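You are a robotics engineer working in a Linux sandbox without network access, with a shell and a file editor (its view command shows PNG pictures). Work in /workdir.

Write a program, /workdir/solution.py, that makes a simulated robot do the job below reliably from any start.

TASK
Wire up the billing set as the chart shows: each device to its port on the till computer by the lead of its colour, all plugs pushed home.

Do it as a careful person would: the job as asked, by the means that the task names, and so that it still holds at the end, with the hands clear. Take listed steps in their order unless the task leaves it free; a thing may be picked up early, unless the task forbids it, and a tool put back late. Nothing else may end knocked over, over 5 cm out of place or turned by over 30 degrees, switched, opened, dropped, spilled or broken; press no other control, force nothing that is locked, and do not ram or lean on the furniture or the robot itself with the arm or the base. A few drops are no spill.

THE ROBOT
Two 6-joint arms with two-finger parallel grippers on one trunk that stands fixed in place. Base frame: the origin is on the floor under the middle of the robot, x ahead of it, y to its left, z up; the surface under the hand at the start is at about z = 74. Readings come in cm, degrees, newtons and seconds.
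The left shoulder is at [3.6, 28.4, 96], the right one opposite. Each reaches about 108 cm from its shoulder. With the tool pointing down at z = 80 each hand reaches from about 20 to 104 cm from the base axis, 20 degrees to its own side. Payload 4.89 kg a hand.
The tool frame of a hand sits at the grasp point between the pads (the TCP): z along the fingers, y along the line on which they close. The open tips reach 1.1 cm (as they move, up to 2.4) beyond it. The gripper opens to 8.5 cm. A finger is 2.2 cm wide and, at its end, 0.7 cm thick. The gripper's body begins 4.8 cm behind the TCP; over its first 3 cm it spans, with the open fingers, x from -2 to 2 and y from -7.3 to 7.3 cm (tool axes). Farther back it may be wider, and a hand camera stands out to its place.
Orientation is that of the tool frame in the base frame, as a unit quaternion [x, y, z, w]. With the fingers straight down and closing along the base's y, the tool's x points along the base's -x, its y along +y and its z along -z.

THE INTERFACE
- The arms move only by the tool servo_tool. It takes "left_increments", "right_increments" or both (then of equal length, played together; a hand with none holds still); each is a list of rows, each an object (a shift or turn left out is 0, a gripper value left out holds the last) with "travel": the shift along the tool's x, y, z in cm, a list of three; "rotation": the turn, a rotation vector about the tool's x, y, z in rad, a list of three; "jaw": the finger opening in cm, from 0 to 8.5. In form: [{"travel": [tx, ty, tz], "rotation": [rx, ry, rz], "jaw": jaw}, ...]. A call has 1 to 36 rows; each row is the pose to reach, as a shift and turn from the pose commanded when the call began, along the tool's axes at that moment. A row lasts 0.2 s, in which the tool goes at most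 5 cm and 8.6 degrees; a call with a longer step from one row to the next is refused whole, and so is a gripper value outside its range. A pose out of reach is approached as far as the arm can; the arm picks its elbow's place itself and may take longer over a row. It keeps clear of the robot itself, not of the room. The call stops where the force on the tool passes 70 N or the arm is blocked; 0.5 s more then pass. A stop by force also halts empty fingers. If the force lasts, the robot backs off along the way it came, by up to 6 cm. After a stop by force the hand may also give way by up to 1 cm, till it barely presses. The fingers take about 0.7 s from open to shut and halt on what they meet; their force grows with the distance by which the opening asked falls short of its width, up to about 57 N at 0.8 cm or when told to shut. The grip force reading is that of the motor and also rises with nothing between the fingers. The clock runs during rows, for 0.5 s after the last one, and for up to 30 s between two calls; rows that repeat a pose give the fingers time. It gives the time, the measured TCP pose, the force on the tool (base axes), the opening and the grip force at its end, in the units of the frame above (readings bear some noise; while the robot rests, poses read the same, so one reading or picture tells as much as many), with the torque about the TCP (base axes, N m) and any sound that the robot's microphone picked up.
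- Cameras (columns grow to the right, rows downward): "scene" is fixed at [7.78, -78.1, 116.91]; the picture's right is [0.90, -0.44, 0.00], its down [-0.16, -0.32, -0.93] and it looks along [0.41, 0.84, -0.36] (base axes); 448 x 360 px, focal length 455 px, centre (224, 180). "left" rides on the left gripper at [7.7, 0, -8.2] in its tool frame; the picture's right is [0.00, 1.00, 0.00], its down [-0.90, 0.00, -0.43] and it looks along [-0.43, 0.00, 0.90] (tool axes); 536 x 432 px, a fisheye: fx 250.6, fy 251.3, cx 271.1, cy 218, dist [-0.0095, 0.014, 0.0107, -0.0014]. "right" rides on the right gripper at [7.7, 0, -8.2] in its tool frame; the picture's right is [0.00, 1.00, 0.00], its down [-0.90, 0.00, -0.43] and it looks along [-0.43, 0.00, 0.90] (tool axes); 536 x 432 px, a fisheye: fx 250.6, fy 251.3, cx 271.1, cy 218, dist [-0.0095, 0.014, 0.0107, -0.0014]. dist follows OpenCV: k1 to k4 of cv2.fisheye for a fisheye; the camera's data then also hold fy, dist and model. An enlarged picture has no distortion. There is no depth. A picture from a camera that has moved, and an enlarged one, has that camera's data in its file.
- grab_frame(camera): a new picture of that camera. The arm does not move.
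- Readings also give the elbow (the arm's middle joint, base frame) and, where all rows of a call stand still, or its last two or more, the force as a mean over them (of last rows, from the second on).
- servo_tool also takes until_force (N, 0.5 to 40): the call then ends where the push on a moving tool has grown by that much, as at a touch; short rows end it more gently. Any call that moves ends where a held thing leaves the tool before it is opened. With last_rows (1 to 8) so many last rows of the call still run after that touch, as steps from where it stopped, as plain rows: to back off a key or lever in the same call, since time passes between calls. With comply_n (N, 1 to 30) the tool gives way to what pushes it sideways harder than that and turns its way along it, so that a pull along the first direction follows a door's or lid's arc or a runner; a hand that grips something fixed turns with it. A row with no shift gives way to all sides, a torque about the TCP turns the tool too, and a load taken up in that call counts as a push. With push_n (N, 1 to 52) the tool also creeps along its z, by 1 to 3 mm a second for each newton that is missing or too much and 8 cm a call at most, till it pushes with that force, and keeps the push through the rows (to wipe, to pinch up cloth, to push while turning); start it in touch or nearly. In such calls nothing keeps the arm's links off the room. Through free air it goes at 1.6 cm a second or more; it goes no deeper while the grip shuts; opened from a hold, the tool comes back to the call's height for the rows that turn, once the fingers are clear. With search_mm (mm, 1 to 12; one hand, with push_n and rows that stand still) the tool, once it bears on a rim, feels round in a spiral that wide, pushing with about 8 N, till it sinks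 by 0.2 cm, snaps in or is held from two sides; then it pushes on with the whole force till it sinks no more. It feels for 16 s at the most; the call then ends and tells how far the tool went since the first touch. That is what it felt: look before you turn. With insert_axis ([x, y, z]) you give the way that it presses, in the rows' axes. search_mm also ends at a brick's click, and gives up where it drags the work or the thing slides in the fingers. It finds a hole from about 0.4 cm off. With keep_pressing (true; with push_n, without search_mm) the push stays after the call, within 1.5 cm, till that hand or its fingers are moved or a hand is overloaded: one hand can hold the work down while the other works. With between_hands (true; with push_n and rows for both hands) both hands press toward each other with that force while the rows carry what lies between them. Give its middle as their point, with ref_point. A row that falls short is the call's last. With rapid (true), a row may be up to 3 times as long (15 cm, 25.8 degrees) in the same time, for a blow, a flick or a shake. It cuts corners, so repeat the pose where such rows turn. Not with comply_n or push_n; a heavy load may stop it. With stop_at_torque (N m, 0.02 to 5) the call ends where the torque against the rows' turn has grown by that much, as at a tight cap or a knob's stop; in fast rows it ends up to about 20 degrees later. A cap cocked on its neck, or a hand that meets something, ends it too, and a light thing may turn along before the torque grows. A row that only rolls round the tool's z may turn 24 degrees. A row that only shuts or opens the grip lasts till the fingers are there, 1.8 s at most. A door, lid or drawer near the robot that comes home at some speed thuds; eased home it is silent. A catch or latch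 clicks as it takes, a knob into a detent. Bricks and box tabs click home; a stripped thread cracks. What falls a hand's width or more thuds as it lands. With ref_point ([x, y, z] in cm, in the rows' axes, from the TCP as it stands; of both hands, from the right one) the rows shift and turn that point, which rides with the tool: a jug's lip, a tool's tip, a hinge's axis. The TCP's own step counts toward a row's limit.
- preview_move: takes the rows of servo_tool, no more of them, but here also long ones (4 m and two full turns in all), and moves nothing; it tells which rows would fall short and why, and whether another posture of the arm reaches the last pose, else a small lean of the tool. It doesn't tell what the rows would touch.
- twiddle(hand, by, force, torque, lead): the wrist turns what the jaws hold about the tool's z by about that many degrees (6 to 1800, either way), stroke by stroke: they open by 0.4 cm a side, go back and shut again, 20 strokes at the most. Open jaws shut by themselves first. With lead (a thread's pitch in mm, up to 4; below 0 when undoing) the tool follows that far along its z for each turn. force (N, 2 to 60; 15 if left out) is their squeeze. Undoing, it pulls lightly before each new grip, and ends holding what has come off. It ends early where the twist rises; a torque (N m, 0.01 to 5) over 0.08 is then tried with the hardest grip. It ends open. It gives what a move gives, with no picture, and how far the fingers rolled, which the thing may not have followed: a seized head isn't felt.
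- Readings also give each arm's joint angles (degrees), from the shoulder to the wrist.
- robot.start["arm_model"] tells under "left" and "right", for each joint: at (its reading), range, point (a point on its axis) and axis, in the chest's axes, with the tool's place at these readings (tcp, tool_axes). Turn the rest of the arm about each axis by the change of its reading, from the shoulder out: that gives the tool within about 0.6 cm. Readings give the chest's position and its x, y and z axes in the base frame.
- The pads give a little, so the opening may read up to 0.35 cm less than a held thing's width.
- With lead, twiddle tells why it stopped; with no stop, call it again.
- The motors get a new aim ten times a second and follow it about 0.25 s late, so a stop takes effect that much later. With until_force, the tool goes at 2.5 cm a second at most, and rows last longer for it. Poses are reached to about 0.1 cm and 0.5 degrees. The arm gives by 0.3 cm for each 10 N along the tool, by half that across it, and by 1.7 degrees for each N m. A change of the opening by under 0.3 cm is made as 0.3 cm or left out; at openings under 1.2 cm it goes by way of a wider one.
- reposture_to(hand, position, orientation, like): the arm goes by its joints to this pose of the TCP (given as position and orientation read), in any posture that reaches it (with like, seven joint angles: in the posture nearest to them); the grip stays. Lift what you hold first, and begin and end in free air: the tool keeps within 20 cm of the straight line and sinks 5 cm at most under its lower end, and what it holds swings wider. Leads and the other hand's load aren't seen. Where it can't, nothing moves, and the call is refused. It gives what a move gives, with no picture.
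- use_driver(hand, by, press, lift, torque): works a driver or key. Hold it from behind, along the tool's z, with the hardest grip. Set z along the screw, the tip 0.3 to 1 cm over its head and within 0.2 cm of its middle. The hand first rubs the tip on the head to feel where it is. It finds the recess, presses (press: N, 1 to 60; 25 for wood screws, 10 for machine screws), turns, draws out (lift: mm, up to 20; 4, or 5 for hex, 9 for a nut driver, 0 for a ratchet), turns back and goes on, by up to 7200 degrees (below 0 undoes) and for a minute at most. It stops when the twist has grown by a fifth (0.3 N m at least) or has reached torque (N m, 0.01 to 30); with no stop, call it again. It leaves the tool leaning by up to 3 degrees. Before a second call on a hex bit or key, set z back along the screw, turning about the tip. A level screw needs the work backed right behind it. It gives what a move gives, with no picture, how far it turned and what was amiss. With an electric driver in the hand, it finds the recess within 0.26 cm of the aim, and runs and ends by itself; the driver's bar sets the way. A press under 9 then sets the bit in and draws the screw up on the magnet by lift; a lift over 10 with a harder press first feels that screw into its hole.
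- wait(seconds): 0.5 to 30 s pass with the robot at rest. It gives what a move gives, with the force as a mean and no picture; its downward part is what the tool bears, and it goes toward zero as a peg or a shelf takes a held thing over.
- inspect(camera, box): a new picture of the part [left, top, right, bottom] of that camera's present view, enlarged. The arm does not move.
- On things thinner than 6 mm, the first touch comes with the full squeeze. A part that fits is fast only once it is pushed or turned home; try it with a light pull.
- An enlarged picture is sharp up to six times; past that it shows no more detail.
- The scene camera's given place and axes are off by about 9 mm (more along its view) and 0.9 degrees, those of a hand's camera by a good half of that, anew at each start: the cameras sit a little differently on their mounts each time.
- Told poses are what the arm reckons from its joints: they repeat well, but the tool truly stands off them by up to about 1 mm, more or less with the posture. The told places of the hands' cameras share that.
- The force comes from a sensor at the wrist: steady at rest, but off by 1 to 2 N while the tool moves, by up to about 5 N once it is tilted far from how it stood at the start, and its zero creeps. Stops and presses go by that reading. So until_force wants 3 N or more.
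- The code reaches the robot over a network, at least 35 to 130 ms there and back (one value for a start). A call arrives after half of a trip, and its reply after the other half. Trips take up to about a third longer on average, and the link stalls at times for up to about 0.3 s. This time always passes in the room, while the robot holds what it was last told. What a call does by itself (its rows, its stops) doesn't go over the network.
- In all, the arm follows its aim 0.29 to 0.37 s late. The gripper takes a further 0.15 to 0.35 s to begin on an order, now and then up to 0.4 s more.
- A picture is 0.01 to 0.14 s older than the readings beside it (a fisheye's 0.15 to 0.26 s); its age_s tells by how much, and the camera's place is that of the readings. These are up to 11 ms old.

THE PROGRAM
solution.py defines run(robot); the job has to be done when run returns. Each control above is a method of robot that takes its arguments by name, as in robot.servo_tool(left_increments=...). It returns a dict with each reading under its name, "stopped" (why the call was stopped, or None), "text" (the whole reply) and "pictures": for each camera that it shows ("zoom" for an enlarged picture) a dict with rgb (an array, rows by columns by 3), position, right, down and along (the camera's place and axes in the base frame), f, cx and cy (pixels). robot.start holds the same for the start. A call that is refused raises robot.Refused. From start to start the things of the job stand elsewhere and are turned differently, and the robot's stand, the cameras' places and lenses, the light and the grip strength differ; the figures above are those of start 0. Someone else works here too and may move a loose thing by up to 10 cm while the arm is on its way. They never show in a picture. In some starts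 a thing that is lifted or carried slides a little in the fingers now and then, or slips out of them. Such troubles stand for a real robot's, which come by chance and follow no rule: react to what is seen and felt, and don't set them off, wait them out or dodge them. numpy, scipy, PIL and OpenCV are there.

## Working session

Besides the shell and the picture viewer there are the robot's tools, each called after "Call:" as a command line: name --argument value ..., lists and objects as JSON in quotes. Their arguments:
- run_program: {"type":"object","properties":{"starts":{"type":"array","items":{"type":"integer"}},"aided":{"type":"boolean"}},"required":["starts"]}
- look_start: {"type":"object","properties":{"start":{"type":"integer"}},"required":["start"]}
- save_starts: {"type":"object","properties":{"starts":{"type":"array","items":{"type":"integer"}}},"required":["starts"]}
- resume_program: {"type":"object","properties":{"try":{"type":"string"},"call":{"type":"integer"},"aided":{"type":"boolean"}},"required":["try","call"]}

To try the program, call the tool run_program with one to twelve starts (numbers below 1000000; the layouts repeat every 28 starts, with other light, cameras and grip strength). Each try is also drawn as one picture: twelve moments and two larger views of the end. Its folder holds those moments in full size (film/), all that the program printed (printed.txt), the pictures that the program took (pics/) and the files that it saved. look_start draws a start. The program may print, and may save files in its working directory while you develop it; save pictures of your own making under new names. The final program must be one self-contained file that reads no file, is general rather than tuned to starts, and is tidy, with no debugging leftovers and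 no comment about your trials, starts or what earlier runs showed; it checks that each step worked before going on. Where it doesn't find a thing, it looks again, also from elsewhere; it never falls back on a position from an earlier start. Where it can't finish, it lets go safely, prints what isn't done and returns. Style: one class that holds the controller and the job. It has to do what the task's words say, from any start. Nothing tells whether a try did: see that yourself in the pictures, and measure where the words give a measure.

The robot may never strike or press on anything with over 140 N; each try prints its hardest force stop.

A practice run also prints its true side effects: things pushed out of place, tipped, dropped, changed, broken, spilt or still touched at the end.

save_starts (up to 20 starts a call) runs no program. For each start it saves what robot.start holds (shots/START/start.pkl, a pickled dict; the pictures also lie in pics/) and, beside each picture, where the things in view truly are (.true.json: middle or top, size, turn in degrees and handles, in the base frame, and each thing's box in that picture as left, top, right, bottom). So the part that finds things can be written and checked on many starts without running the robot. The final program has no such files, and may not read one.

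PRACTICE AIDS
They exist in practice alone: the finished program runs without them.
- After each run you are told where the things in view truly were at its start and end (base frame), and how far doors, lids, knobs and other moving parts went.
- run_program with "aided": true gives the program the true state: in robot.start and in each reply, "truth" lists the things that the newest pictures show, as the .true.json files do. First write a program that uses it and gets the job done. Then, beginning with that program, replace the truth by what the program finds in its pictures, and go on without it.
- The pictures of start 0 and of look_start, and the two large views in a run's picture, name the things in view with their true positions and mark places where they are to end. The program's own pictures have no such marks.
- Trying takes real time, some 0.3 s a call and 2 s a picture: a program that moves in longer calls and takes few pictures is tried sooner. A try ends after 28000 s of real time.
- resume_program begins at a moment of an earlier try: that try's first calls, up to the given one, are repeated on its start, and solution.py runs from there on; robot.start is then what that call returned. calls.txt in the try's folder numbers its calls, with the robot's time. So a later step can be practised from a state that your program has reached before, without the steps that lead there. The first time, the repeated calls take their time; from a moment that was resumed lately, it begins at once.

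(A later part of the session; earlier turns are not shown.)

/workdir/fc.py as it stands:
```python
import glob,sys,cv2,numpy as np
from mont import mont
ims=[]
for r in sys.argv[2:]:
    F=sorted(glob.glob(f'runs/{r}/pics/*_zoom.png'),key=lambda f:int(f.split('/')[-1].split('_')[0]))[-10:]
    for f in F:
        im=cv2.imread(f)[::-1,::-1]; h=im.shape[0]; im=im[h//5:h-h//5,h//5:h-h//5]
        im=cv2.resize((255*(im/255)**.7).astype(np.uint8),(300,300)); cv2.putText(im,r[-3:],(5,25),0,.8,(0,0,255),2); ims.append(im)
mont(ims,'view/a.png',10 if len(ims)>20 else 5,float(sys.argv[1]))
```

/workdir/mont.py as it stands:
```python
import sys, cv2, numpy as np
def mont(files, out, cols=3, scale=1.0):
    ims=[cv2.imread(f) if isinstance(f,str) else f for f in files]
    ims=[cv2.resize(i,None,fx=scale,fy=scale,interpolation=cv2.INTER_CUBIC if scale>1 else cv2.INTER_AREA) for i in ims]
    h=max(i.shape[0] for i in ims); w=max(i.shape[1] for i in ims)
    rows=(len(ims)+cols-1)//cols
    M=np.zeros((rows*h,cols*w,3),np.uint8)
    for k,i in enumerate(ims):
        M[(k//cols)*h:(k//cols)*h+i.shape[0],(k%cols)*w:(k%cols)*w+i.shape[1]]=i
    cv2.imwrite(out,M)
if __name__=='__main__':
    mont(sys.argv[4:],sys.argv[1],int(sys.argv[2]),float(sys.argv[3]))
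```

View /workdir/view/a.png

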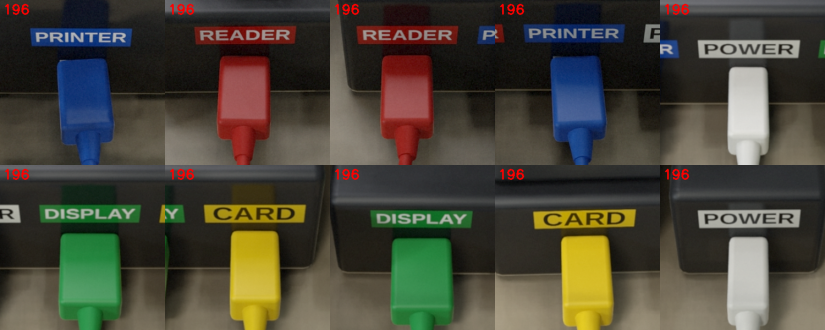

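View /workdir/runs/052_start189/film.png

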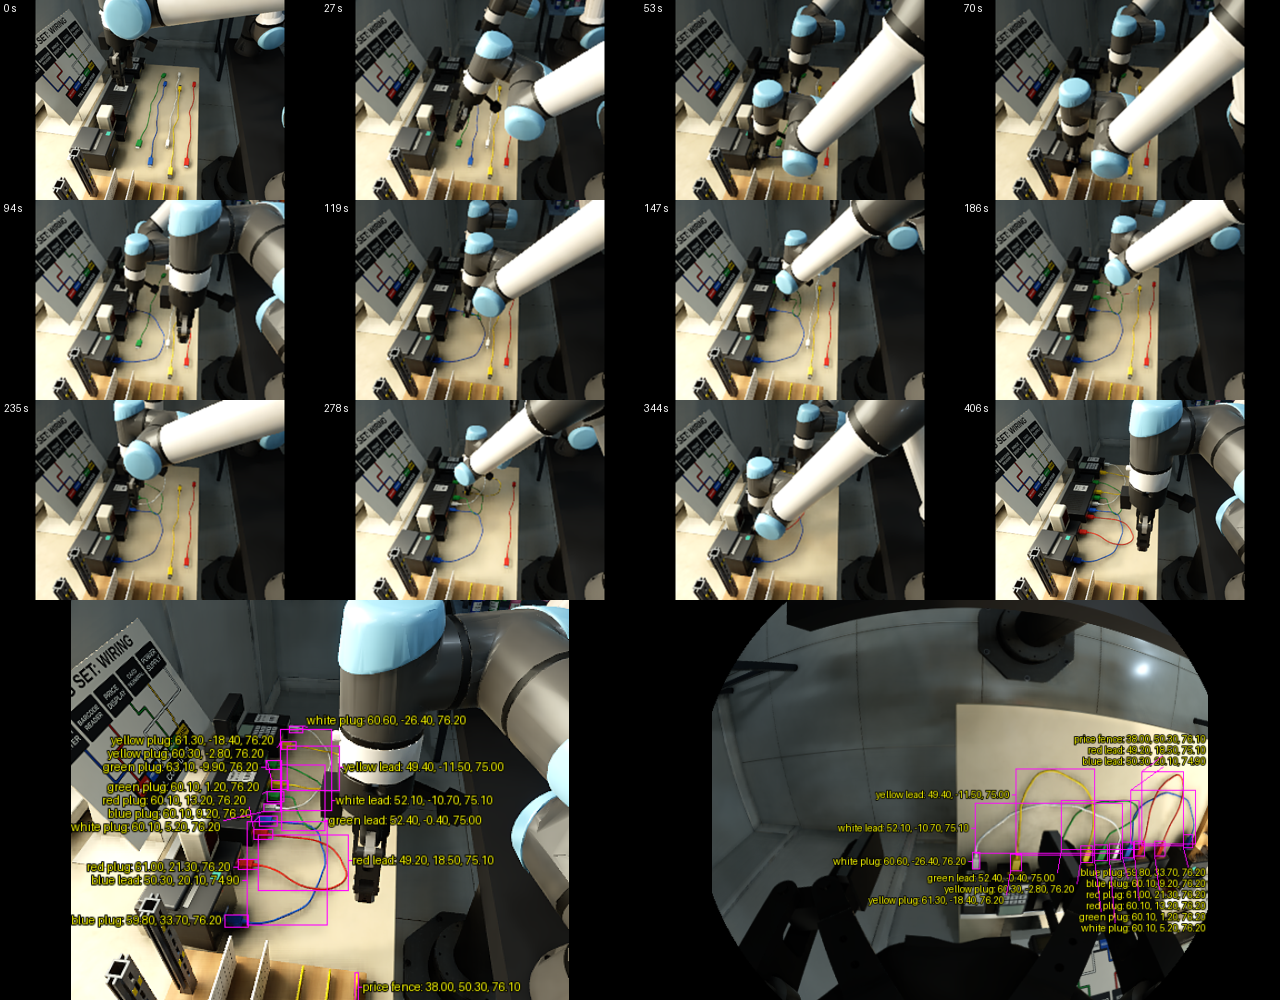

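Call:
run_program --starts '[197,198,199,200,201,202,203,204,205,206,207,208]'

```text
start 197: the program ran to its end; ended at 467 s after 342 calls; force stops 0; side effects: none; picture: runs/053_start197/film.png
truly, at the start (base frame, cm): blue lead middle [40.9, 0.7, 74.3]; blue plug middle [40.6, 22.8, 74.5], turned 1.0 degrees; blue plug middle [41.3, -21.4, 74.5], turned -179.0 degrees; red lead middle [27.7, -7.7, 74.3]; red plug middle [26.7, 14.4, 74.5], turned 3.0 degrees; red plug middle [28.9, -29.8, 74.5], turned -177.0 degrees; green lead middle [46.3, -7.5, 74.3]; green plug middle [49.1, 14.4, 74.6], turned -7.0 degrees; green plug middle [43.7, -29.5, 74.6], turned 173.0 degrees; yellow lead middle [29.1, 8.3, 74.3]; yellow plug middle [27.8, 30.6, 74.7], turned 3.0 degrees; yellow plug middle [30.3, -13.9, 74.7], turned -177.0 degrees; white lead middle [35.5, 1.3, 74.3]; white plug middle [34.8, 23.4, 74.6], turned 2.0 degrees; white plug middle [36.1, -20.8, 74.6], turned -178.0 degrees; price display middle [59.2, -14.9, 83.0], turned -90.0 degrees
truly, at the end (base frame, cm): blue lead middle [39.7, 16.8, 74.8]; blue plug middle [49.5, 28.5, 76.1], turned -95.0 degrees; blue plug middle [50.1, 4.4, 76.2], turned -90.0 degrees; red lead middle [40.3, 13.9, 75.0]; red plug middle [53.1, 15.8, 76.2], turned -91.0 degrees; red plug middle [50.1, 8.4, 76.1], turned -90.0 degrees; green lead middle [40.3, -10.2, 74.8]; green plug middle [50.1, -3.7, 76.2], turned -90.0 degrees; green plug middle [53.1, -14.9, 76.2], turned -89.0 degrees; yellow lead middle [39.4, -16.5, 75.1]; yellow plug middle [50.3, -7.7, 76.2], turned -90.0 degrees; yellow plug middle [51.3, -23.4, 76.2], turned -89.0 degrees; white lead middle [42.1,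 -15.7, 75.2]; white plug middle [50.1, 0.3, 76.2], turned -89.0 degrees; white plug middle [50.6, -31.4, 76.2], turned -90.0 degrees; slotted upright middle [53.5, 40.8, 86.2], turned -90.0 degrees

start 198: the program ran to its end; ended at 589 s after 396 calls; force stops 0; side effects: none; picture: runs/053_start198/film.png
truly, at the start (base frame, cm): blue lead middle [50.8, 13.8, 74.3]; blue plug middle [48.1, 35.7, 74.5], turned 7.0 degrees; blue plug middle [53.5, -8.1, 74.5], turned -173.0 degrees; red lead middle [31.9, -0.9, 74.3]; red plug middle [30.8, 21.2, 74.5], turned 3.0 degrees; red plug middle [33.2, -22.9, 74.5], turned -177.0 degrees; green lead middle [50.8, 3.7, 74.3]; green plug middle [47.9, 25.6, 74.6], turned 8.0 degrees; green plug middle [54.0, -18.2, 74.6], turned -171.0 degrees; yellow lead middle [36.4, 11.6, 74.3]; yellow plug middle [37.0, 33.9, 74.7], turned -2.0 degrees; yellow plug middle [35.8, -10.7, 74.7], turned 178.0 degrees; white lead middle [42.5, -2.6, 74.3]; white plug middle [38.6, 19.2, 74.6], turned 10.0 degrees; white plug middle [46.4, -24.3, 74.6], turned -170.0 degrees; slotted upright middle [58.5, 45.8, 86.2], turned -90.0 degrees
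truly, at the end (base frame, cm): blue lead middle [45.4, 19.3, 74.9]; blue plug middle [54.9, 33.3, 76.2], turned -87.0 degrees; blue plug middle [55.1, 9.1, 76.2], turned -90.0 degrees; red lead middle [45.4, 18.8, 75.1]; red plug middle [58.1, 20.8, 76.2], turned -91.0 degrees; red plug middle [55.1, 13.1, 76.2], turned -89.0 degrees; green lead middle [47.3, -0.4, 75.0]; green plug middle [55.1, 1.1, 76.2], turned -91.0 degrees; green plug middle [58.1, -9.8, 76.2], turned -91.0 degrees; yellow lead middle [44.3, -11.5, 75.0]; yellow plug middle [55.3, -2.9, 76.2], turned -90.0 degrees; yellow plug middle [56.3, -18.4, 76.2], turned -90.0 degrees; white lead middle [47.1, -10.9, 75.1]; white plug middle [55.1, 5.1, 76.2], turned -89.0 degrees; white plug middle [55.6, -26.4, 76.2], turned -90.0 degrees; back panel middle [46.7, 50.3, 79.4], turned -90.0 degrees

start 199: the program ran to its end; ended at 488 s after 345 calls; force stops 0; side effects: none; picture: runs/053_start199/film.png
truly, at the start (base frame, cm): blue lead middle [43.1, 2.3, 74.3]; blue plug middle [38.2, 23.6, 74.5], turned 9.0 degrees; blue plug middle [47.9, -19.0, 74.5], turned -177.0 degrees; red lead middle [26.6, -13.8, 74.3]; red plug middle [26.5, 8.3, 74.5], turned 0.0 degrees; red plug middle [26.9, -35.9, 74.5], turned -180.0 degrees; green lead middle [43.4, -8.4, 74.4]; green plug middle [43.5, 13.6, 74.6], turned 6.0 degrees; green plug middle [44.8, -30.3, 74.6], turned -172.0 degrees; yellow lead middle [30.9, 0.6, 74.3]; yellow plug middle [31.7, 22.9, 74.7], turned -2.0 degrees; yellow plug middle [30.1, -21.6, 74.7], turned 178.0 degrees; white lead middle [37.1, -9.2, 74.3]; white plug middle [36.2, 12.9, 74.6], turned 2.0 degrees; white plug middle [37.9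, -31.3, 74.6], turned -178.0 degrees; bar code reader middle [59.2, 10.8, 80.7], turned -90.0 degrees
truly, at the end (base frame, cm): blue lead middle [39.9, 12.2, 74.9]; blue plug middle [49.7, 23.3, 76.2], turned -93.0 degrees; blue plug middle [50.1, -0.7, 76.2], turned -90.0 degrees; red lead middle [40.3, 8.7, 75.0]; red plug middle [53.1, 10.8, 76.1], turned -91.0 degrees; red plug middle [50.1, 3.3, 76.2], turned -90.0 degrees; green lead middle [40.3, -15.2, 74.8]; green plug middle [50.1, -8.8, 76.2], turned -90.0 degrees; green plug middle [53.1, -19.9, 76.2], turned -90.0 degrees; yellow lead middle [39.3, -21.4, 75.1]; yellow plug middle [50.3, -12.8, 76.2], turned -90.0 degrees; yellow plug middle [51.3, -28.4, 76.2], turned -90.0 degrees; white lead middle [42.3, -21.2, 75.2]; white plug middle [50.1, -4.8, 76.2], turned -89.0 degrees; white plug middle [50.6, -37.1, 76.2], turned -90.0 degrees; slotted upright middle [53.5, 35.8, 86.2], turned -90.0 degrees

start 200: the program ran to its end; ended at 477 s after 344 calls; force stops 0; side effects: none; picture: runs/053_start200/film.png
truly, at the start (base frame, cm): blue lead middle [48.2, 13.8, 74.3]; blue plug middle [43.5, 35.3, 74.5], turned 24.0 degrees; blue plug middle [50.8, -8.1, 74.5], turned -171.0 degrees; red lead middle [33.1, -3.9, 74.3]; red plug middle [31.4, 18.1, 74.5], turned 8.0 degrees; red plug middle [34.2, -26.0, 74.5], turned -179.0 degrees; green lead middle [43.8, 5.6, 74.4]; green plug middle [50.3, 26.8, 74.6], turned -16.0 degrees; green plug middle [36.4, -15.2, 74.6], turned 153.0 degrees; yellow lead middle [34.1, 9.3, 74.3]; yellow plug middle [34.4, 31.6, 74.7], turned -1.0 degrees; yellow plug middle [34.3, -13.0, 74.7], turned 178.0 degrees; white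 lead middle [38.8, -1.3, 74.3]; white plug middle [37.9, 20.8, 74.6], turned 2.0 degrees; white plug middle [39.7, -23.4, 74.6], turned -178.0 degrees; price display middle [64.2, -9.9, 83.0], turned -90.0 degrees
truly, at the end (base frame, cm): blue lead middle [45.2, 20.4, 74.8]; blue plug middle [54.8, 33.3, 76.2], turned -89.0 degrees; blue plug middle [55.1, 9.2, 76.2], turned -90.0 degrees; red lead middle [45.3, 18.8, 75.1]; red plug middle [58.1, 20.8, 76.2], turned -91.0 degrees; red plug middle [55.1, 13.2, 76.2], turned -90.0 degrees; green lead middle [47.5, -0.1, 74.9]; green plug middle [55.1, 1.2, 76.2], turned -91.0 degrees; green plug middle [58.1, -9.8, 76.2], turned -91.0 degrees; yellow lead middle [44.4, -11.5, 75.0]; yellow plug middle [55.3, -2.8, 76.2], turned -90.0 degrees; yellow plug middle [56.3, -18.4, 76.2], turned -90.0 degrees; white lead middle [47.0, -10.7, 75.0]; white plug middle [55.1, 5.2, 76.2], turned -89.0 degrees; white plug middle [55.6, -26.2, 76.2], turned -89.0 degrees; back panel middle [46.7, 50.3, 79.4], turned -90.0 degrees

start 201: the program ran to its end; ended at 566 s after 400 calls; force stops 0; side effects: none; picture: runs/053_start201/film.png
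truly, at the start (base frame, cm): blue lead middle [46.9, -6.8, 74.3]; blue plug middle [45.4, 15.2, 74.5], turned 4.0 degrees; blue plug middle [48.3, -28.9, 74.5], turned -176.0 degrees; red lead middle [27.5, -16.9, 74.3]; red plug middle [28.7, 5.2, 74.5], turned -3.0 degrees; red plug middle [26.5, -38.9, 74.5], turned 177.0 degrees; green lead middle [44.4, -18.9, 74.3]; green plug middle [44.0, 3.2, 74.6], turned 2.0 degrees; green plug middle [44.3, -41.0, 74.6], turned 179.0 degrees; yellow lead middle [34.5, -8.9, 74.3]; yellow plug middle [32.2, 13.2, 74.7], turned -1.0 degrees; yellow plug middle [38.0, -30.9, 74.7], turned -174.0 degrees; white lead middle [36.1, -5.9, 74.4]; white plug middle [38.2, 16.1, 74.6], turned -5.0 degrees; white plug middle [33.8, -27.9, 74.6], turned -179.0 degrees; bar code reader middle [59.1, 5.8, 80.7], turned -90.0 degrees
truly, at the end (base frame, cm): blue lead middle [39.5, 6.2, 74.9]; blue plug middle [49.5, 18.3, 76.2], turned -87.0 degrees; blue plug middle [50.1, -5.8, 76.2], turned -90.0 degrees; red lead middle [40.3, 3.9, 75.1]; red plug middle [53.1, 5.8, 76.2], turned -91.0 degrees; red plug middle [50.1, -1.8, 76.2], turned -90.0 degrees; green lead middle [40.3, -18.4, 74.9]; green plug middle [50.1, -13.7, 76.2], turned -91.0 degrees; green plug middle [53.1, -24.9, 76.2], turned -90.0 degrees; yellow lead middle [39.5, -27.3, 75.2]; yellow plug middle [50.3, -17.8, 76.2], turned -90.0 degrees; yellow plug middle [51.3, -33.4, 76.2], turned -90.0 degrees; white lead middle [41.5, -25.4, 75.2]; white plug middle [50.1, -9.8, 76.2], turned -89.0 degrees; white plug middle [50.0, -41.0, 76.2], turned -94.0 degrees; slotted upright middle [53.5, 30.8, 86.2], turned -90.0 degrees

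start 202: the program ran to its end; ended at 597 s after 395 calls; force stops 0; side effects: none; picture: runs/053_start202/film.png
truly, at the start (base frame, cm): blue lead middle [44.5, 4.8, 74.3]; blue plug middle [40.6, 26.5, 74.5], turned 9.0 degrees; blue plug middle [48.1, -16.9, 74.5], turned -171.0 degrees; red lead middle [27.3, -6.8, 74.3]; red plug middle [27.0, 15.3, 74.5], turned 1.0 degrees; red plug middle [27.8, -28.9, 74.5], turned -179.0 degrees; green lead middle [44.0, -1.3, 74.4]; green plug middle [45.6, 20.3, 74.6], turned 11.0 degrees; green plug middle [42.1, -22.6, 74.6], turned -170.0 degrees; yellow lead middle [32.3, 7.5, 74.3]; yellow plug middle [34.5, 29.7, 74.7], turned -6.0 degrees; yellow plug middle [30.1, -14.7, 74.7], turned 174.0 degrees; white lead middle [44.6, -5.6, 74.3]; white plug middle [40.9, 16.3, 74.6], turned 9.0 degrees; white plug middle [47.7, -27.5, 74.6], turned -171.0 degrees; price display middle [59.2, -14.9, 83.0], turned -90.0 degrees
truly, at the end (base frame, cm): blue lead middle [43.1, 11.9, 74.9]; blue plug middle [49.3, 28.3, 76.2], turned -91.0 degrees; blue plug middle [50.1, 4.2, 76.2], turned -90.0 degrees; red lead middle [40.4, 13.9, 75.0]; red plug middle [53.1, 15.8, 76.2], turned -91.0 degrees; red plug middle [50.1, 8.2, 76.2], turned -90.0 degrees; green lead middle [40.4, -10.9, 75.0]; green plug middle [50.1, -3.8, 76.2], turned -90.0 degrees; green plug middle [53.1, -14.9, 76.2], turned -89.0 degrees; yellow lead middle [39.4, -16.4, 75.1]; yellow plug middle [50.3, -7.8, 76.2], turned -90.0 degrees; yellow plug middle [51.3, -23.4, 76.2], turned -90.0 degrees; white lead middle [43.5, -14.3, 74.8]; white plug middle [50.1, 0.2, 76.2], turned -90.0 degrees; white plug middle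 [50.5, -31.8, 76.2], turned -91.0 degrees; slotted upright middle [53.5, 40.8, 86.2], turned -90.0 degrees

start 203: the program ran to its end; ended at 454 s after 346 calls; force stops 0; side effects: none; picture: runs/053_start203/film.png
truly, at the start (base frame, cm): blue lead middle [37.8, 5.8, 74.3]; blue plug middle [37.3, 27.9, 74.5], turned 1.0 degrees; blue plug middle [38.2, -16.2, 74.5], turned -179.0 degrees; red lead middle [29.8, -4.8, 74.3]; red plug middle [28.6, 17.3, 74.5], turned 3.0 degrees; red plug middle [31.1, -26.8, 74.5], turned -177.0 degrees; green lead middle [46.6, -7.7, 74.3]; green plug middle [48.2, 14.3, 74.6], turned -4.0 degrees; green plug middle [45.1, -29.8, 74.6], turned 176.0 degrees; yellow lead middle [27.4, 6.2, 74.3]; yellow plug middle [26.6, 28.5, 74.7], turned 2.0 degrees; yellow plug middle [28.2, -16.0, 74.7], turned -178.0 degrees; white lead middle [41.3, -4.1, 74.3]; white plug middle [42.2, 18.0, 74.6], turned -2.0 degrees; white plug middle [40.4, -26.2, 74.6], turned 178.0 degrees; slotted upright middle [53.5, 40.8, 86.2], turned -90.0 degrees
truly, at the end (base frame, cm): blue lead middle [42.4, 12.6, 75.0]; blue plug middle [49.9, 28.4, 76.2], turned -91.0 degrees; blue plug middle [50.1, 4.3, 76.2], turned -89.0 degrees; red lead middle [40.3, 13.9, 75.0]; red plug middle [53.0, 16.2, 76.2], turned -89.0 degrees; red plug middle [50.1, 8.3, 76.2], turned -89.0 degrees; green lead middle [41.6, -5.9, 75.0]; green plug middle [50.1, -3.7, 76.2], turned -89.0 degrees; green plug middle [53.1, -14.9, 76.2], turned -91.0 degrees; yellow lead middle [39.4, -16.3, 75.0]; yellow plug middle [50.3, -7.7, 76.2], turned -90.0 degrees; yellow plug middle [51.3, -23.4, 76.2], turned -91.0 degrees; white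 lead middle [44.0, -13.5, 74.8]; white plug middle [50.1, 0.3, 76.2], turned -90.0 degrees; white plug middle [50.6, -31.4, 76.2], turned -91.0 degrees; slotted upright middle [53.5, 40.8, 86.2], turned -90.0 degrees

start 204: the program ran to its end; ended at 609 s after 407 calls; force stops 0; side effects: none; picture: runs/053_start204/film.png
truly, at the start (base frame, cm): blue lead middle [47.9, -1.9, 74.3]; blue plug middle [45.7, 20.0, 74.5], turned 6.0 degrees; blue plug middle [51.3, -23.7, 74.6], turned -172.0 degrees; red lead middle [33.4, -10.8, 74.3]; red plug middle [30.6, 11.1, 74.5], turned 8.0 degrees; red plug middle [36.4, -32.7, 74.5], turned -172.0 degrees; green lead middle [50.1, -13.2, 74.3]; green plug middle [53.4, 8.6, 74.6], turned -8.0 degrees; green plug middle [47.9, -35.2, 74.6], turned 177.0 degrees; yellow lead middle [48.1, -2.7, 74.4]; yellow plug middle [52.7, 18.8, 74.7], turned -3.0 degrees; yellow plug middle [44.7, -24.4, 74.7], turned -177.0 degrees; white lead middle [39.4, -10.9, 74.3]; white plug middle [37.9, 11.2, 74.6], turned 4.0 degrees; white plug middle [40.7, -32.9, 74.6], turned -176.0 degrees; slotted upright middle [58.5, 35.8, 86.2], turned -90.0 degrees
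truly, at the end (base frame, cm): blue lead middle [44.8, 11.7, 74.9]; blue plug middle [54.8, 23.4, 76.2], turned -91.0 degrees; blue plug middle [55.1, -0.8, 76.2], turned -90.0 degrees; red lead middle [45.3, 8.8, 75.1]; red plug middle [58.1, 10.8, 76.2], turned -90.0 degrees; red plug middle [55.1, 3.2, 76.2], turned -90.0 degrees; green lead middle [45.3, -14.9, 75.0]; green plug middle [55.1, -8.8, 76.2], turned -90.0 degrees; green plug middle [58.1, -19.9, 76.2], turned -89.0 degrees; yellow lead middle [44.3, -21.0, 74.9]; yellow plug middle [55.3, -12.8, 76.2], turned -91.0 degrees; yellow plug middle [56.3, -28.4, 76.2], turned -89.0 degrees; white lead middle [46.9, -20.8, 75.5]; white plug middle [55.1, -4.8, 76.2], turned -89.0 degrees; white plug middle [55.6, -36.3, 76.2], turned -90.0 degrees; back panel middle [46.7, 40.3, 79.4], turned -90.0 degrees

start 205: the program ran to its end; ended at 587 s after 372 calls; force stops 0; side effects: none; picture: runs/053_start205/film.png
truly, at the start (base frame, cm): blue lead middle [44.0, 1.6, 74.3]; blue plug middle [40.4, 23.4, 74.5], turned 8.0 degrees; blue plug middle [47.6, -20.1, 74.5], turned -171.0 degrees; red lead middle [27.7, -6.2, 74.3]; red plug middle [25.6, 15.8, 74.5], turned 6.0 degrees; red plug middle [29.9, -28.2, 74.5], turned -174.0 degrees; green lead middle [43.3, -7.5, 74.3]; green plug middle [43.1, 14.5, 74.6], turned -3.0 degrees; green plug middle [44.6, -29.6, 74.6], turned -178.0 degrees; yellow lead middle [32.3, 4.9, 74.3]; yellow plug middle [33.5, 27.1, 74.7], turned -3.0 degrees; yellow plug middle [31.0, -17.4, 74.7], turned 177.0 degrees; white lead middle [37.2, -1.8, 74.3]; white plug middle [35.8, 20.3, 74.6], turned 4.0 degrees; white plug middle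 [38.5, -23.9, 74.6], turned -176.0 degrees; price display middle [59.2, -14.9, 83.0], turned -90.0 degrees
truly, at the end (base frame, cm): blue lead middle [39.9, 15.8, 74.9]; blue plug middle [49.8, 28.2, 76.2], turned -89.0 degrees; blue plug middle [50.1, 4.3, 76.2], turned -90.0 degrees; red lead middle [40.3, 14.0, 75.1]; red plug middle [53.1, 15.8, 76.2], turned -93.0 degrees; red plug middle [50.1, 8.3, 76.2], turned -90.0 degrees; green lead middle [40.3, -10.2, 74.8]; green plug middle [50.1, -3.7, 76.2], turned -91.0 degrees; green plug middle [53.1, -14.9, 76.2], turned -90.0 degrees; yellow lead middle [39.4, -16.4, 75.1]; yellow plug middle [50.3, -7.7, 76.2], turned -90.0 degrees; yellow plug middle [51.3, -23.4, 76.2], turned -90.0 degrees; white lead middle [42.2, -15.8, 75.1]; white plug middle [50.1, 0.3, 76.2], turned -89.0 degrees; white plug middle [50.6, -31.4, 76.2], turned -91.0 degrees; slotted upright middle [53.5, 40.8, 86.2], turned -90.0 degrees

start 206: the program ran to its end; ended at 472 s after 349 calls; force stops 0; side effects: none; picture: runs/053_start206/film.png
truly, at the start (base frame, cm): blue lead middle [42.1, 17.5, 74.3]; blue plug middle [38.6, 39.4, 74.5], turned 9.0 degrees; blue plug middle [45.6, -4.3, 74.5], turned -171.0 degrees; red lead middle [26.5, 4.8, 74.3]; red plug middle [25.7, 26.9, 74.5], turned 2.0 degrees; red plug middle [27.5, -17.2, 74.5], turned -178.0 degrees; green lead middle [48.5, 5.0, 74.3]; green plug middle [51.0, 27.0, 74.6], turned -6.0 degrees; green plug middle [46.3, -17.0, 74.6], turned 174.0 degrees; yellow lead middle [31.5, 14.1, 74.3]; yellow plug middle [33.9, 36.3, 74.7], turned -6.0 degrees; yellow plug middle [29.2, -8.0, 74.7], turned 174.0 degrees; white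 lead middle [37.9, 6.2, 74.3]; white plug middle [36.6, 28.3, 74.6], turned 3.0 degrees; white plug middle [39.0, -15.9, 74.6], turned -177.0 degrees; slotted upright middle [53.5, 50.8, 86.2], turned -90.0 degrees
truly, at the end (base frame, cm): blue lead middle [43.1, 22.1, 75.0]; blue plug middle [49.0, 38.4, 76.2], turned -94.0 degrees; blue plug middle [50.1, 14.2, 76.2], turned -90.0 degrees; red lead middle [40.3, 23.8, 75.0]; red plug middle [53.1, 25.8, 76.2], turned -90.0 degrees; red plug middle [50.1, 18.2, 76.2], turned -90.0 degrees; green lead middle [40.4, -1.1, 74.9]; green plug middle [50.1, 6.2, 76.2], turned -91.0 degrees; green plug middle [53.1, -5.0, 76.2], turned -88.0 degrees; yellow lead middle [39.3, -6.4, 75.1]; yellow plug middle [50.3, 2.2, 76.2], turned -90.0 degrees; yellow plug middle [51.3, -13.4, 76.2], turned -90.0 degrees; white lead middle [43.2, -4.5, 74.7]; white plug middle [50.1, 10.2, 76.2], turned -90.0 degrees; white plug middle [50.6, -21.3, 76.2], turned -91.0 degrees; slotted upright middle [53.5, 50.8, 86.2], turned -90.0 degrees

start 207: the program ran to its end; ended at 517 s after 391 calls; force stops 0; side effects: none; picture: runs/053_start207/film.png
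truly, at the start (base frame, cm): blue lead middle [51.6, 17.7, 74.3]; blue plug middle [54.2, 39.3, 74.5], turned -3.0 degrees; blue plug middle [42.4, -1.4, 74.6], turned 136.0 degrees; red lead middle [39.5, 6.5, 74.3]; red plug middle [38.0, 28.4, 74.5], turned 0.0 degrees; red plug middle [40.9, -15.4, 74.5], turned 179.0 degrees; green lead middle [52.6, 3.1, 74.4]; green plug middle [54.5, 24.9, 74.6], turned -12.0 degrees; green plug middle [52.6, -19.0, 74.6], turned 178.0 degrees; yellow lead middle [42.1, 14.2, 74.4]; yellow plug middle [45.0, 36.2, 74.7], turned -8.0 degrees; yellow plug middle [38.3, -7.7, 74.7], turned 174.0 degrees; white lead middle [51.2, 9.4, 74.3]; white plug middle [50.8, 31.5, 74.6], turned -1.0 degrees; white plug middle [47.2, -11.1, 74.7], turned 142.0 degrees; slotted upright middle [63.5, 50.8, 86.2], turned -90.0 degrees
truly, at the end (base frame, cm): blue lead middle [52.8, 22.4, 74.9]; blue plug middle [59.8, 38.7, 76.2], turned -91.0 degrees; blue plug middle [60.1, 14.2, 76.2], turned -87.0 degrees; red lead middle [50.4, 24.2, 75.0]; red plug middle [63.1, 26.3, 76.2], turned -91.0 degrees; red plug middle [60.1, 18.3, 76.2], turned -90.0 degrees; green lead middle [51.5, 3.8, 74.9]; green plug middle [60.1, 6.2, 76.2], turned -89.0 degrees; green plug middle [63.1, -4.9, 76.2], turned -90.0 degrees; yellow lead middle [48.6, -6.2, 75.0]; yellow plug middle [60.3, 2.2, 76.2], turned -90.0 degrees; yellow plug middle [59.7, -13.7, 76.2], turned -90.0 degrees; white lead middle [53.8, -3.8, 75.0]; white plug middle [60.1, 10.2, 76.2], turned -90.0 degrees; white plug middle [60.6, -21.8, 76.2], turned -93.0 degrees; price fence middle [38.0, 55.3, 76.1], turned -90.0 degrees

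start 208: the program ran to its end; ended at 608 s after 416 calls; force stops 0; side effects: none; picture: runs/053_start208/film.png
truly, at the start (base frame, cm): blue lead middle [43.1, 7.6, 74.3]; blue plug middle [38.7, 29.3, 74.5], turned 12.0 degrees; blue plug middle [47.7, -14.0, 74.6], turned -167.0 degrees; red lead middle [26.6, -8.9, 74.3]; red plug middle [25.8, 13.2, 74.5], turned 2.0 degrees; red plug middle [27.6, -31.0, 74.5], turned -178.0 degrees; green lead middle [45.8, -1.5, 74.3]; green plug middle [44.4, 20.5, 74.6], turned 4.0 degrees; green plug middle [47.3, -23.6, 74.6], turned -176.0 degrees; yellow lead middle [36.1, 0.8, 74.4]; yellow plug middle [31.0, 22.4, 74.7], turned 9.0 degrees; yellow plug middle [39.5, -21.0, 74.7], turned 177.0 degrees; white lead middle [34.5, -7.3, 74.3]; white plug middle [35.6, 14.8, 74.6], turned -3.0 degrees; white plug middle [33.8, -29.3, 74.6], turned 178.0 degrees; price display middle [59.2, -14.9, 83.0], turned -90.0 degrees
truly, at the end (base frame, cm): blue lead middle [42.6, 11.0, 75.2]; blue plug middle [48.5, 28.1, 76.1], turned -79.0 degrees; blue plug middle [50.0, 4.0, 76.1], turned -87.0 degrees; red lead middle [40.2, 13.6, 75.1]; red plug middle [53.1, 16.2, 76.2], turned -93.0 degrees; red plug middle [50.1, 8.0, 76.2], turned -90.0 degrees; green lead middle [42.3, -5.7, 74.9]; green plug middle [50.1, -3.9, 76.2], turned -90.0 degrees; green plug middle [53.1, -14.9, 76.2], turned -90.0 degrees; yellow lead middle [39.4, -16.2, 74.9]; yellow plug middle [50.3, -7.9, 76.2], turned -90.0 degrees; yellow plug middle [51.3, -23.4, 76.2], turned -90.0 degrees; white lead middle [42.8, -14.4, 75.4]; white plug middle [50.1, 0.1, 76.3], turned -92.0 degrees; white plug middle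 [50.6, -31.4, 76.2], turned -91.0 degrees; slotted upright middle [53.5, 40.8, 86.2], turned -90.0 degrees
```

```bash
cd /workdir && cat runs/053_*/printed.txt | wc -c; python3 fc.py 0.55 052_start187 052_start189 052_start193 053_start207 053_start208
```

```text
0
```

View /workdir/view/a.png

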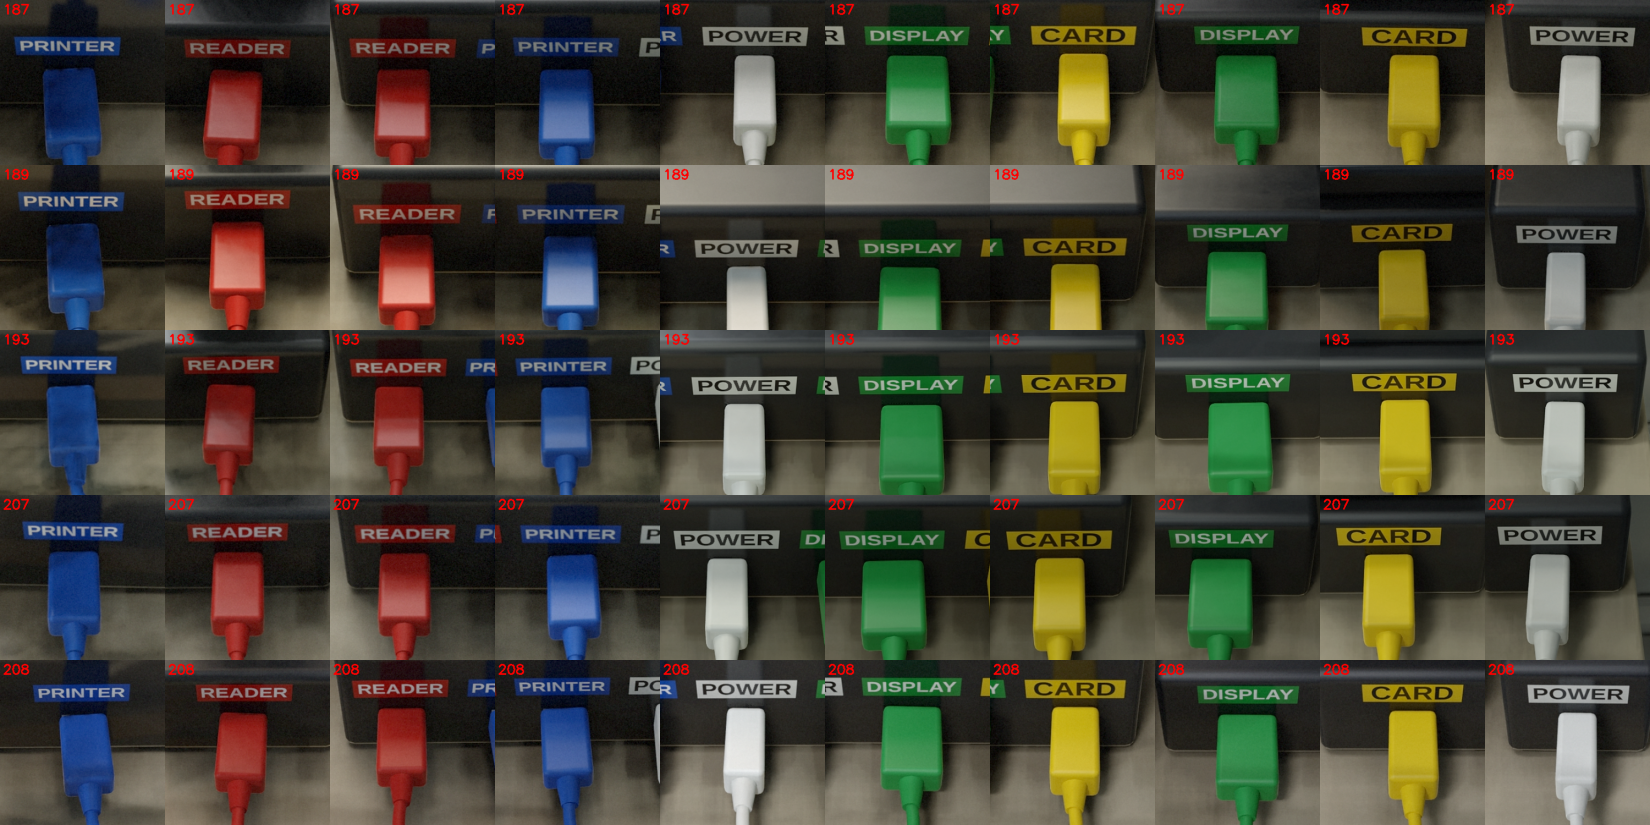

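Call:
run_program --starts '[209,210,211,212,269,297]'

```text
start 209: the program ran to its end; ended at 444 s after 348 calls; force stops 0; side effects: none; picture: runs/054_start209/film.png
truly, at the start (base frame, cm): blue lead middle [53.3, 9.8, 74.4]; blue plug middle [48.2, 31.3, 74.5], turned 13.0 degrees; blue plug middle [57.0, -11.9, 74.5], turned -174.0 degrees; red lead middle [35.0, 3.6, 74.3]; red plug middle [34.6, 25.7, 74.5], turned 1.0 degrees; red plug middle [35.5, -18.5, 74.5], turned -179.0 degrees; green lead middle [51.8, -1.0, 74.3]; green plug middle [53.6, 21.0, 74.9], turned -4.0 degrees; green plug middle [50.2, -23.1, 74.6], turned 175.0 degrees; yellow lead middle [40.0, -2.6, 74.3]; yellow plug middle [41.2, 19.7, 74.7], turned -3.0 degrees; yellow plug middle [38.9, -24.9, 74.7], turned 177.0 degrees; white lead middle [50.5, 11.1, 74.3]; white plug middle [57.0, 32.1, 74.6], turned -16.0 degrees; white plug middle [45.1, -10.2, 74.6], turned 167.0 degrees; receipt printer middle [66.6, 32.2, 79.3], turned -85.0 degrees
truly, at the end (base frame, cm): blue lead middle [52.8, 16.8, 75.0]; blue plug middle [59.5, 33.2, 76.2], turned -85.0 degrees; blue plug middle [60.1, 9.2, 76.1], turned -90.0 degrees; red lead middle [50.3, 18.7, 75.1]; red plug middle [63.1, 20.6, 76.2], turned -92.0 degrees; red plug middle [60.1, 13.2, 76.2], turned -90.0 degrees; green lead middle [52.4, -1.1, 74.9]; green plug middle [60.1, 1.2, 76.2], turned -90.0 degrees; green plug middle [63.1, -9.9, 76.2], turned -90.0 degrees; yellow lead middle [49.4, -11.7, 75.0]; yellow plug middle [60.3, -2.8, 76.2], turned -90.0 degrees; yellow plug middle [61.2, -18.8, 76.2], turned -89.0 degrees; white lead middle [53.4, -8.9, 75.0]; white plug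 middle [60.1, 5.2, 76.2], turned -90.0 degrees; white plug middle [60.6, -26.3, 76.2], turned -92.0 degrees; price fence middle [38.0, 50.3, 76.1], turned -90.0 degrees

start 210: the program ran to its end; ended at 521 s after 375 calls; force stops 0; side effects: none; picture: runs/054_start210/film.png
truly, at the start (base frame, cm): blue lead middle [44.2, 9.6, 74.3]; blue plug middle [42.0, 30.8, 74.5], turned -11.0 degrees; blue plug middle [50.8, -11.3, 74.5], turned -165.0 degrees; red lead middle [26.5, -4.9, 74.3]; red plug middle [26.6, 17.3, 74.5], turned 0.0 degrees; red plug middle [26.6, -26.9, 74.5], turned 180.0 degrees; green lead middle [42.7, -8.2, 74.3]; green plug middle [47.1, 13.4, 74.6], turned -17.0 degrees; green plug middle [40.4, -30.1, 74.6], turned 174.0 degrees; yellow lead middle [33.0, 8.6, 74.3]; yellow plug middle [36.6, 30.6, 74.7], turned -9.0 degrees; yellow plug middle [29.4, -13.4, 74.7], turned 171.0 degrees; white lead middle [41.3, -2.8, 74.4]; white plug middle [37.5, 18.9, 74.6], turned 13.0 degrees; white plug middle [47.0, -24.0, 74.6], turned -159.0 degrees; slotted upright middle [53.5, 40.8, 86.2], turned -90.0 degrees
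truly, at the end (base frame, cm): blue lead middle [39.9, 16.9, 74.9]; blue plug middle [49.7, 28.2, 76.2], turned -88.0 degrees; blue plug middle [50.1, 4.2, 76.2], turned -90.0 degrees; red lead middle [40.3, 13.7, 75.1]; red plug middle [53.1, 15.9, 76.2], turned -90.0 degrees; red plug middle [50.1, 8.2, 76.2], turned -90.0 degrees; green lead middle [40.3, -10.5, 74.9]; green plug middle [50.1, -3.8, 76.2], turned -91.0 degrees; green plug middle [53.1, -14.9, 76.2], turned -89.0 degrees; yellow lead middle [39.3, -16.4, 75.0]; yellow plug middle [50.3, -7.8, 76.2], turned -90.0 degrees; yellow plug middle [51.3, -23.4, 76.2], turned -90.0 degrees; white lead middle [42.1, -15.8, 74.9]; white plug middle [50.1, 0.2, 76.2], turned -90.0 degrees; white plug middle [50.6, -31.4, 76.2], turned -91.0 degrees; slotted upright middle [53.5, 40.8, 86.2], turned -90.0 degrees

start 211: the program ran to its end; ended at 471 s after 347 calls; force stops 0; side effects: none; picture: runs/054_start211/film.png
truly, at the start (base frame, cm): blue lead middle [56.5, 3.1, 74.3]; blue plug middle [57.0, 25.2, 74.5], turned -1.0 degrees; blue plug middle [56.1, -19.0, 74.5], turned 179.0 degrees; red lead middle [35.4, -9.9, 74.3]; red plug middle [35.6, 12.2, 74.5], turned 0.0 degrees; red plug middle [35.4, -32.0, 74.5], turned 180.0 degrees; green lead middle [52.3, -8.0, 74.3]; green plug middle [54.4, 14.0, 74.6], turned -5.0 degrees; green plug middle [50.4, -30.0, 74.6], turned 175.0 degrees; yellow lead middle [45.4, -0.1, 74.3]; yellow plug middle [48.0, 21.9, 74.7], turned 1.0 degrees; yellow plug middle [42.5, -22.0, 74.7], turned 178.0 degrees; white lead middle [44.9, -12.6, 74.4]; white plug middle [45.4, 9.5, 74.7], turned 0.0 degrees; white plug middle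 [43.4, -34.6, 74.6], turned 178.0 degrees; bar code reader middle [69.1, 10.8, 80.7], turned -90.0 degrees
truly, at the end (base frame, cm): blue lead middle [50.4, 9.5, 74.9]; blue plug middle [59.8, 23.3, 76.2], turned -90.0 degrees; blue plug middle [60.1, -0.8, 76.2], turned -89.0 degrees; red lead middle [50.3, 8.9, 75.1]; red plug middle [63.1, 10.9, 76.2], turned -92.0 degrees; red plug middle [60.1, 3.2, 76.2], turned -90.0 degrees; green lead middle [52.1, -10.6, 74.9]; green plug middle [60.1, -8.8, 76.2], turned -91.0 degrees; green plug middle [63.1, -19.8, 76.2], turned -91.0 degrees; yellow lead middle [49.4, -21.4, 75.0]; yellow plug middle [60.3, -12.8, 76.2], turned -90.0 degrees; yellow plug middle [61.3, -28.4, 76.2], turned -90.0 degrees; white lead middle [52.1, -20.9, 75.1]; white plug middle [60.1, -4.8, 76.2], turned -89.0 degrees; white plug middle [60.6, -36.4, 76.2], turned -89.0 degrees; price fence middle [38.0, 40.3, 76.1], turned -90.0 degrees

start 212: the program ran to its end; ended at 494 s after 361 calls; force stops 0; side effects: none; picture: runs/054_start212/film.png
truly, at the start (base frame, cm): blue lead middle [42.2, 3.5, 74.3]; blue plug middle [43.3, 25.5, 74.5], turned -3.0 degrees; blue plug middle [41.1, -18.6, 74.5], turned 177.0 degrees; red lead middle [26.5, -4.8, 74.3]; red plug middle [27.5, 17.3, 74.5], turned -2.0 degrees; red plug middle [25.6, -26.9, 74.5], turned 178.0 degrees; green lead middle [47.3, -8.4, 74.3]; green plug middle [47.0, 13.6, 74.6], turned 1.0 degrees; green plug middle [47.7, -30.5, 74.6], turned -179.0 degrees; yellow lead middle [31.3, 1.5, 74.3]; yellow plug middle [31.8, 23.8, 74.7], turned -1.0 degrees; yellow plug middle [30.8, -20.8, 74.7], turned 179.0 degrees; white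 lead middle [36.9, -8.7, 74.3]; white plug middle [34.8, 13.3, 74.6], turned 5.0 degrees; white plug middle [38.9, -30.7, 74.6], turned -175.0 degrees; price display middle [59.2, -14.9, 83.0], turned -90.0 degrees
truly, at the end (base frame, cm): blue lead middle [40.2, 15.6, 74.8]; blue plug middle [49.7, 28.4, 76.2], turned -90.0 degrees; blue plug middle [50.1, 4.3, 76.2], turned -90.0 degrees; red lead middle [40.3, 13.9, 75.0]; red plug middle [53.1, 15.8, 76.2], turned -92.0 degrees; red plug middle [50.1, 8.3, 76.2], turned -90.0 degrees; green lead middle [42.7, -4.8, 74.9]; green plug middle [50.1, -3.8, 76.2], turned -91.0 degrees; green plug middle [53.1, -14.9, 76.2], turned -90.0 degrees; yellow lead middle [39.4, -16.4, 75.0]; yellow plug middle [50.3, -7.8, 76.2], turned -90.0 degrees; yellow plug middle [51.3, -23.4, 76.2], turned -90.0 degrees; white lead middle [42.1, -15.7, 75.0]; white plug middle [50.1, 0.2, 76.2], turned -89.0 degrees; white plug middle [50.6, -31.4, 76.2], turned -91.0 degrees; slotted upright middle [53.5, 40.8, 86.2], turned -90.0 degrees

start 269: the program ran to its end; ended at 603 s after 393 calls; force stops 0; side effects: none; picture: runs/054_start269/film.png
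truly, at the start (base frame, cm): blue lead middle [52.6, 11.7, 74.3]; blue plug middle [52.5, 33.8, 74.5], turned 0.0 degrees; blue plug middle [52.7, -10.4, 74.5], turned -180.0 degrees; red lead middle [32.3, 7.8, 74.3]; red plug middle [34.4, 29.8, 74.6], turned -10.0 degrees; red plug middle [31.6, -14.3, 74.5], turned 177.0 degrees; green lead middle [46.6, 2.7, 74.3]; green plug middle [49.1, 24.6, 74.6], turned -7.0 degrees; green plug middle [44.2, -19.2, 74.6], turned 176.0 degrees; yellow lead middle [33.4, 15.9, 74.3]; yellow plug middle [32.6, 38.2, 74.7], turned 1.0 degrees; yellow plug middle [33.9, -6.4, 74.7], turned -179.0 degrees; white lead middle [43.9, 11.2, 74.4]; white plug middle [41.5, 33.2, 74.6], turned 6.0 degrees; white plug middle [46.3, -10.7, 74.7], turned -175.0 degrees; price display middle [64.2, -4.9, 83.0], turned -90.0 degrees
truly, at the end (base frame, cm): blue lead middle [48.9, 22.0, 75.0]; blue plug middle [54.8, 38.3, 76.2], turned -89.0 degrees; blue plug middle [55.1, 14.2, 76.2], turned -90.0 degrees; red lead middle [45.4, 23.9, 75.0]; red plug middle [58.1, 25.8, 76.2], turned -91.0 degrees; red plug middle [55.1, 18.2, 76.2], turned -90.0 degrees; green lead middle [45.3, -0.4, 74.9]; green plug middle [55.1, 6.2, 76.2], turned -90.0 degrees; green plug middle [58.1, -4.9, 76.2], turned -90.0 degrees; yellow lead middle [44.3, -6.4, 75.0]; yellow plug middle [55.3, 2.2, 76.2], turned -90.0 degrees; yellow plug middle [56.3, -13.4, 76.2], turned -90.0 degrees; white lead middle [47.2, -4.4, 74.9]; white plug middle [55.1, 10.2, 76.2], turned -91.0 degrees; white plug middle [54.6, -21.2, 76.2], turned -92.0 degrees; back panel middle [46.7, 55.3, 79.4], turned -90.0 degrees

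start 297: the program ran to its end; ended at 549 s after 389 calls; force stops 0; side effects: none; picture: runs/054_start297/film.png
truly, at the start (base frame, cm): blue lead middle [52.6, 11.7, 74.3]; blue plug middle [52.5, 33.8, 74.5], turned 0.0 degrees; blue plug middle [52.7, -10.4, 74.5], turned -180.0 degrees; red lead middle [32.3, 7.8, 74.3]; red plug middle [34.4, 29.8, 74.6], turned -10.0 degrees; red plug middle [31.6, -14.3, 74.5], turned 177.0 degrees; green lead middle [46.6, 2.7, 74.3]; green plug middle [49.1, 24.6, 74.6], turned -7.0 degrees; green plug middle [44.2, -19.2, 74.6], turned 176.0 degrees; yellow lead middle [33.4, 15.9, 74.3]; yellow plug middle [32.6, 38.2, 74.7], turned 1.0 degrees; yellow plug middle [33.9, -6.4, 74.7], turned -179.0 degrees; white lead middle [43.9, 11.2, 74.4]; white plug middle [41.5, 33.2, 74.6], turned 6.0 degrees; white plug middle [46.3, -10.7, 74.7], turned -175.0 degrees; receipt printer middle [61.8, 36.3, 79.3], turned -89.0 degrees
truly, at the end (base frame, cm): blue lead middle [44.8, 26.3, 74.9]; blue plug middle [54.7, 38.3, 76.2], turned -90.0 degrees; blue plug middle [55.1, 14.0, 76.2], turned -90.0 degrees; red lead middle [45.3, 23.8, 75.1]; red plug middle [58.1, 25.8, 76.2], turned -92.0 degrees; red plug middle [55.1, 18.0, 76.2], turned -90.0 degrees; green lead middle [45.4, -0.8, 75.0]; green plug middle [55.1, 6.0, 76.2], turned -90.0 degrees; green plug middle [58.1, -4.9, 76.2], turned -90.0 degrees; yellow lead middle [44.3, -6.5, 75.1]; yellow plug middle [55.3, 2.0, 76.2], turned -90.0 degrees; yellow plug middle [56.3, -13.4, 76.2], turned -90.0 degrees; white lead middle [47.0, -5.9, 74.9]; white plug middle [55.1, 10.0, 76.2], turned -89.0 degrees; white plug middle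 [55.6, -21.2, 76.2], turned -91.0 degrees; back panel middle [46.7, 55.3, 79.4], turned -90.0 degrees
```

```bash
cd /workdir; md5sum solution.py final_v12.py; md5sum runs/05[234]_*/solution.py | cut -c1-32 | sort | uniq -c; echo "printed bytes: $(cat runs/05[234]_*/printed.txt | wc -c)"; python3 -c "import ast;t=ast.parse(open('solution.py').read());print([n.name for n in t.body if isinstance(n,ast.ClassDef)])"; grep -nE 'open\(|pickle|truth|note\(|# dev' solution.py | wc -l; tail -4 solution.py; python3 fc.py 0.5 054_start209 054_start210 054_start211 054_start212 054_start269 054_start297
```

```text
7f8fbed1cfcd36dcdd5ee72b4ca9cd76  solution.py
7f8fbed1cfcd36dcdd5ee72b4ca9cd76  final_v12.py
     30 7f8fbed1cfcd36dcdd5ee72b4ca9cd76
printed bytes: 0
['Wiring']
0


def run(robot):
    Wiring(robot).run()
```

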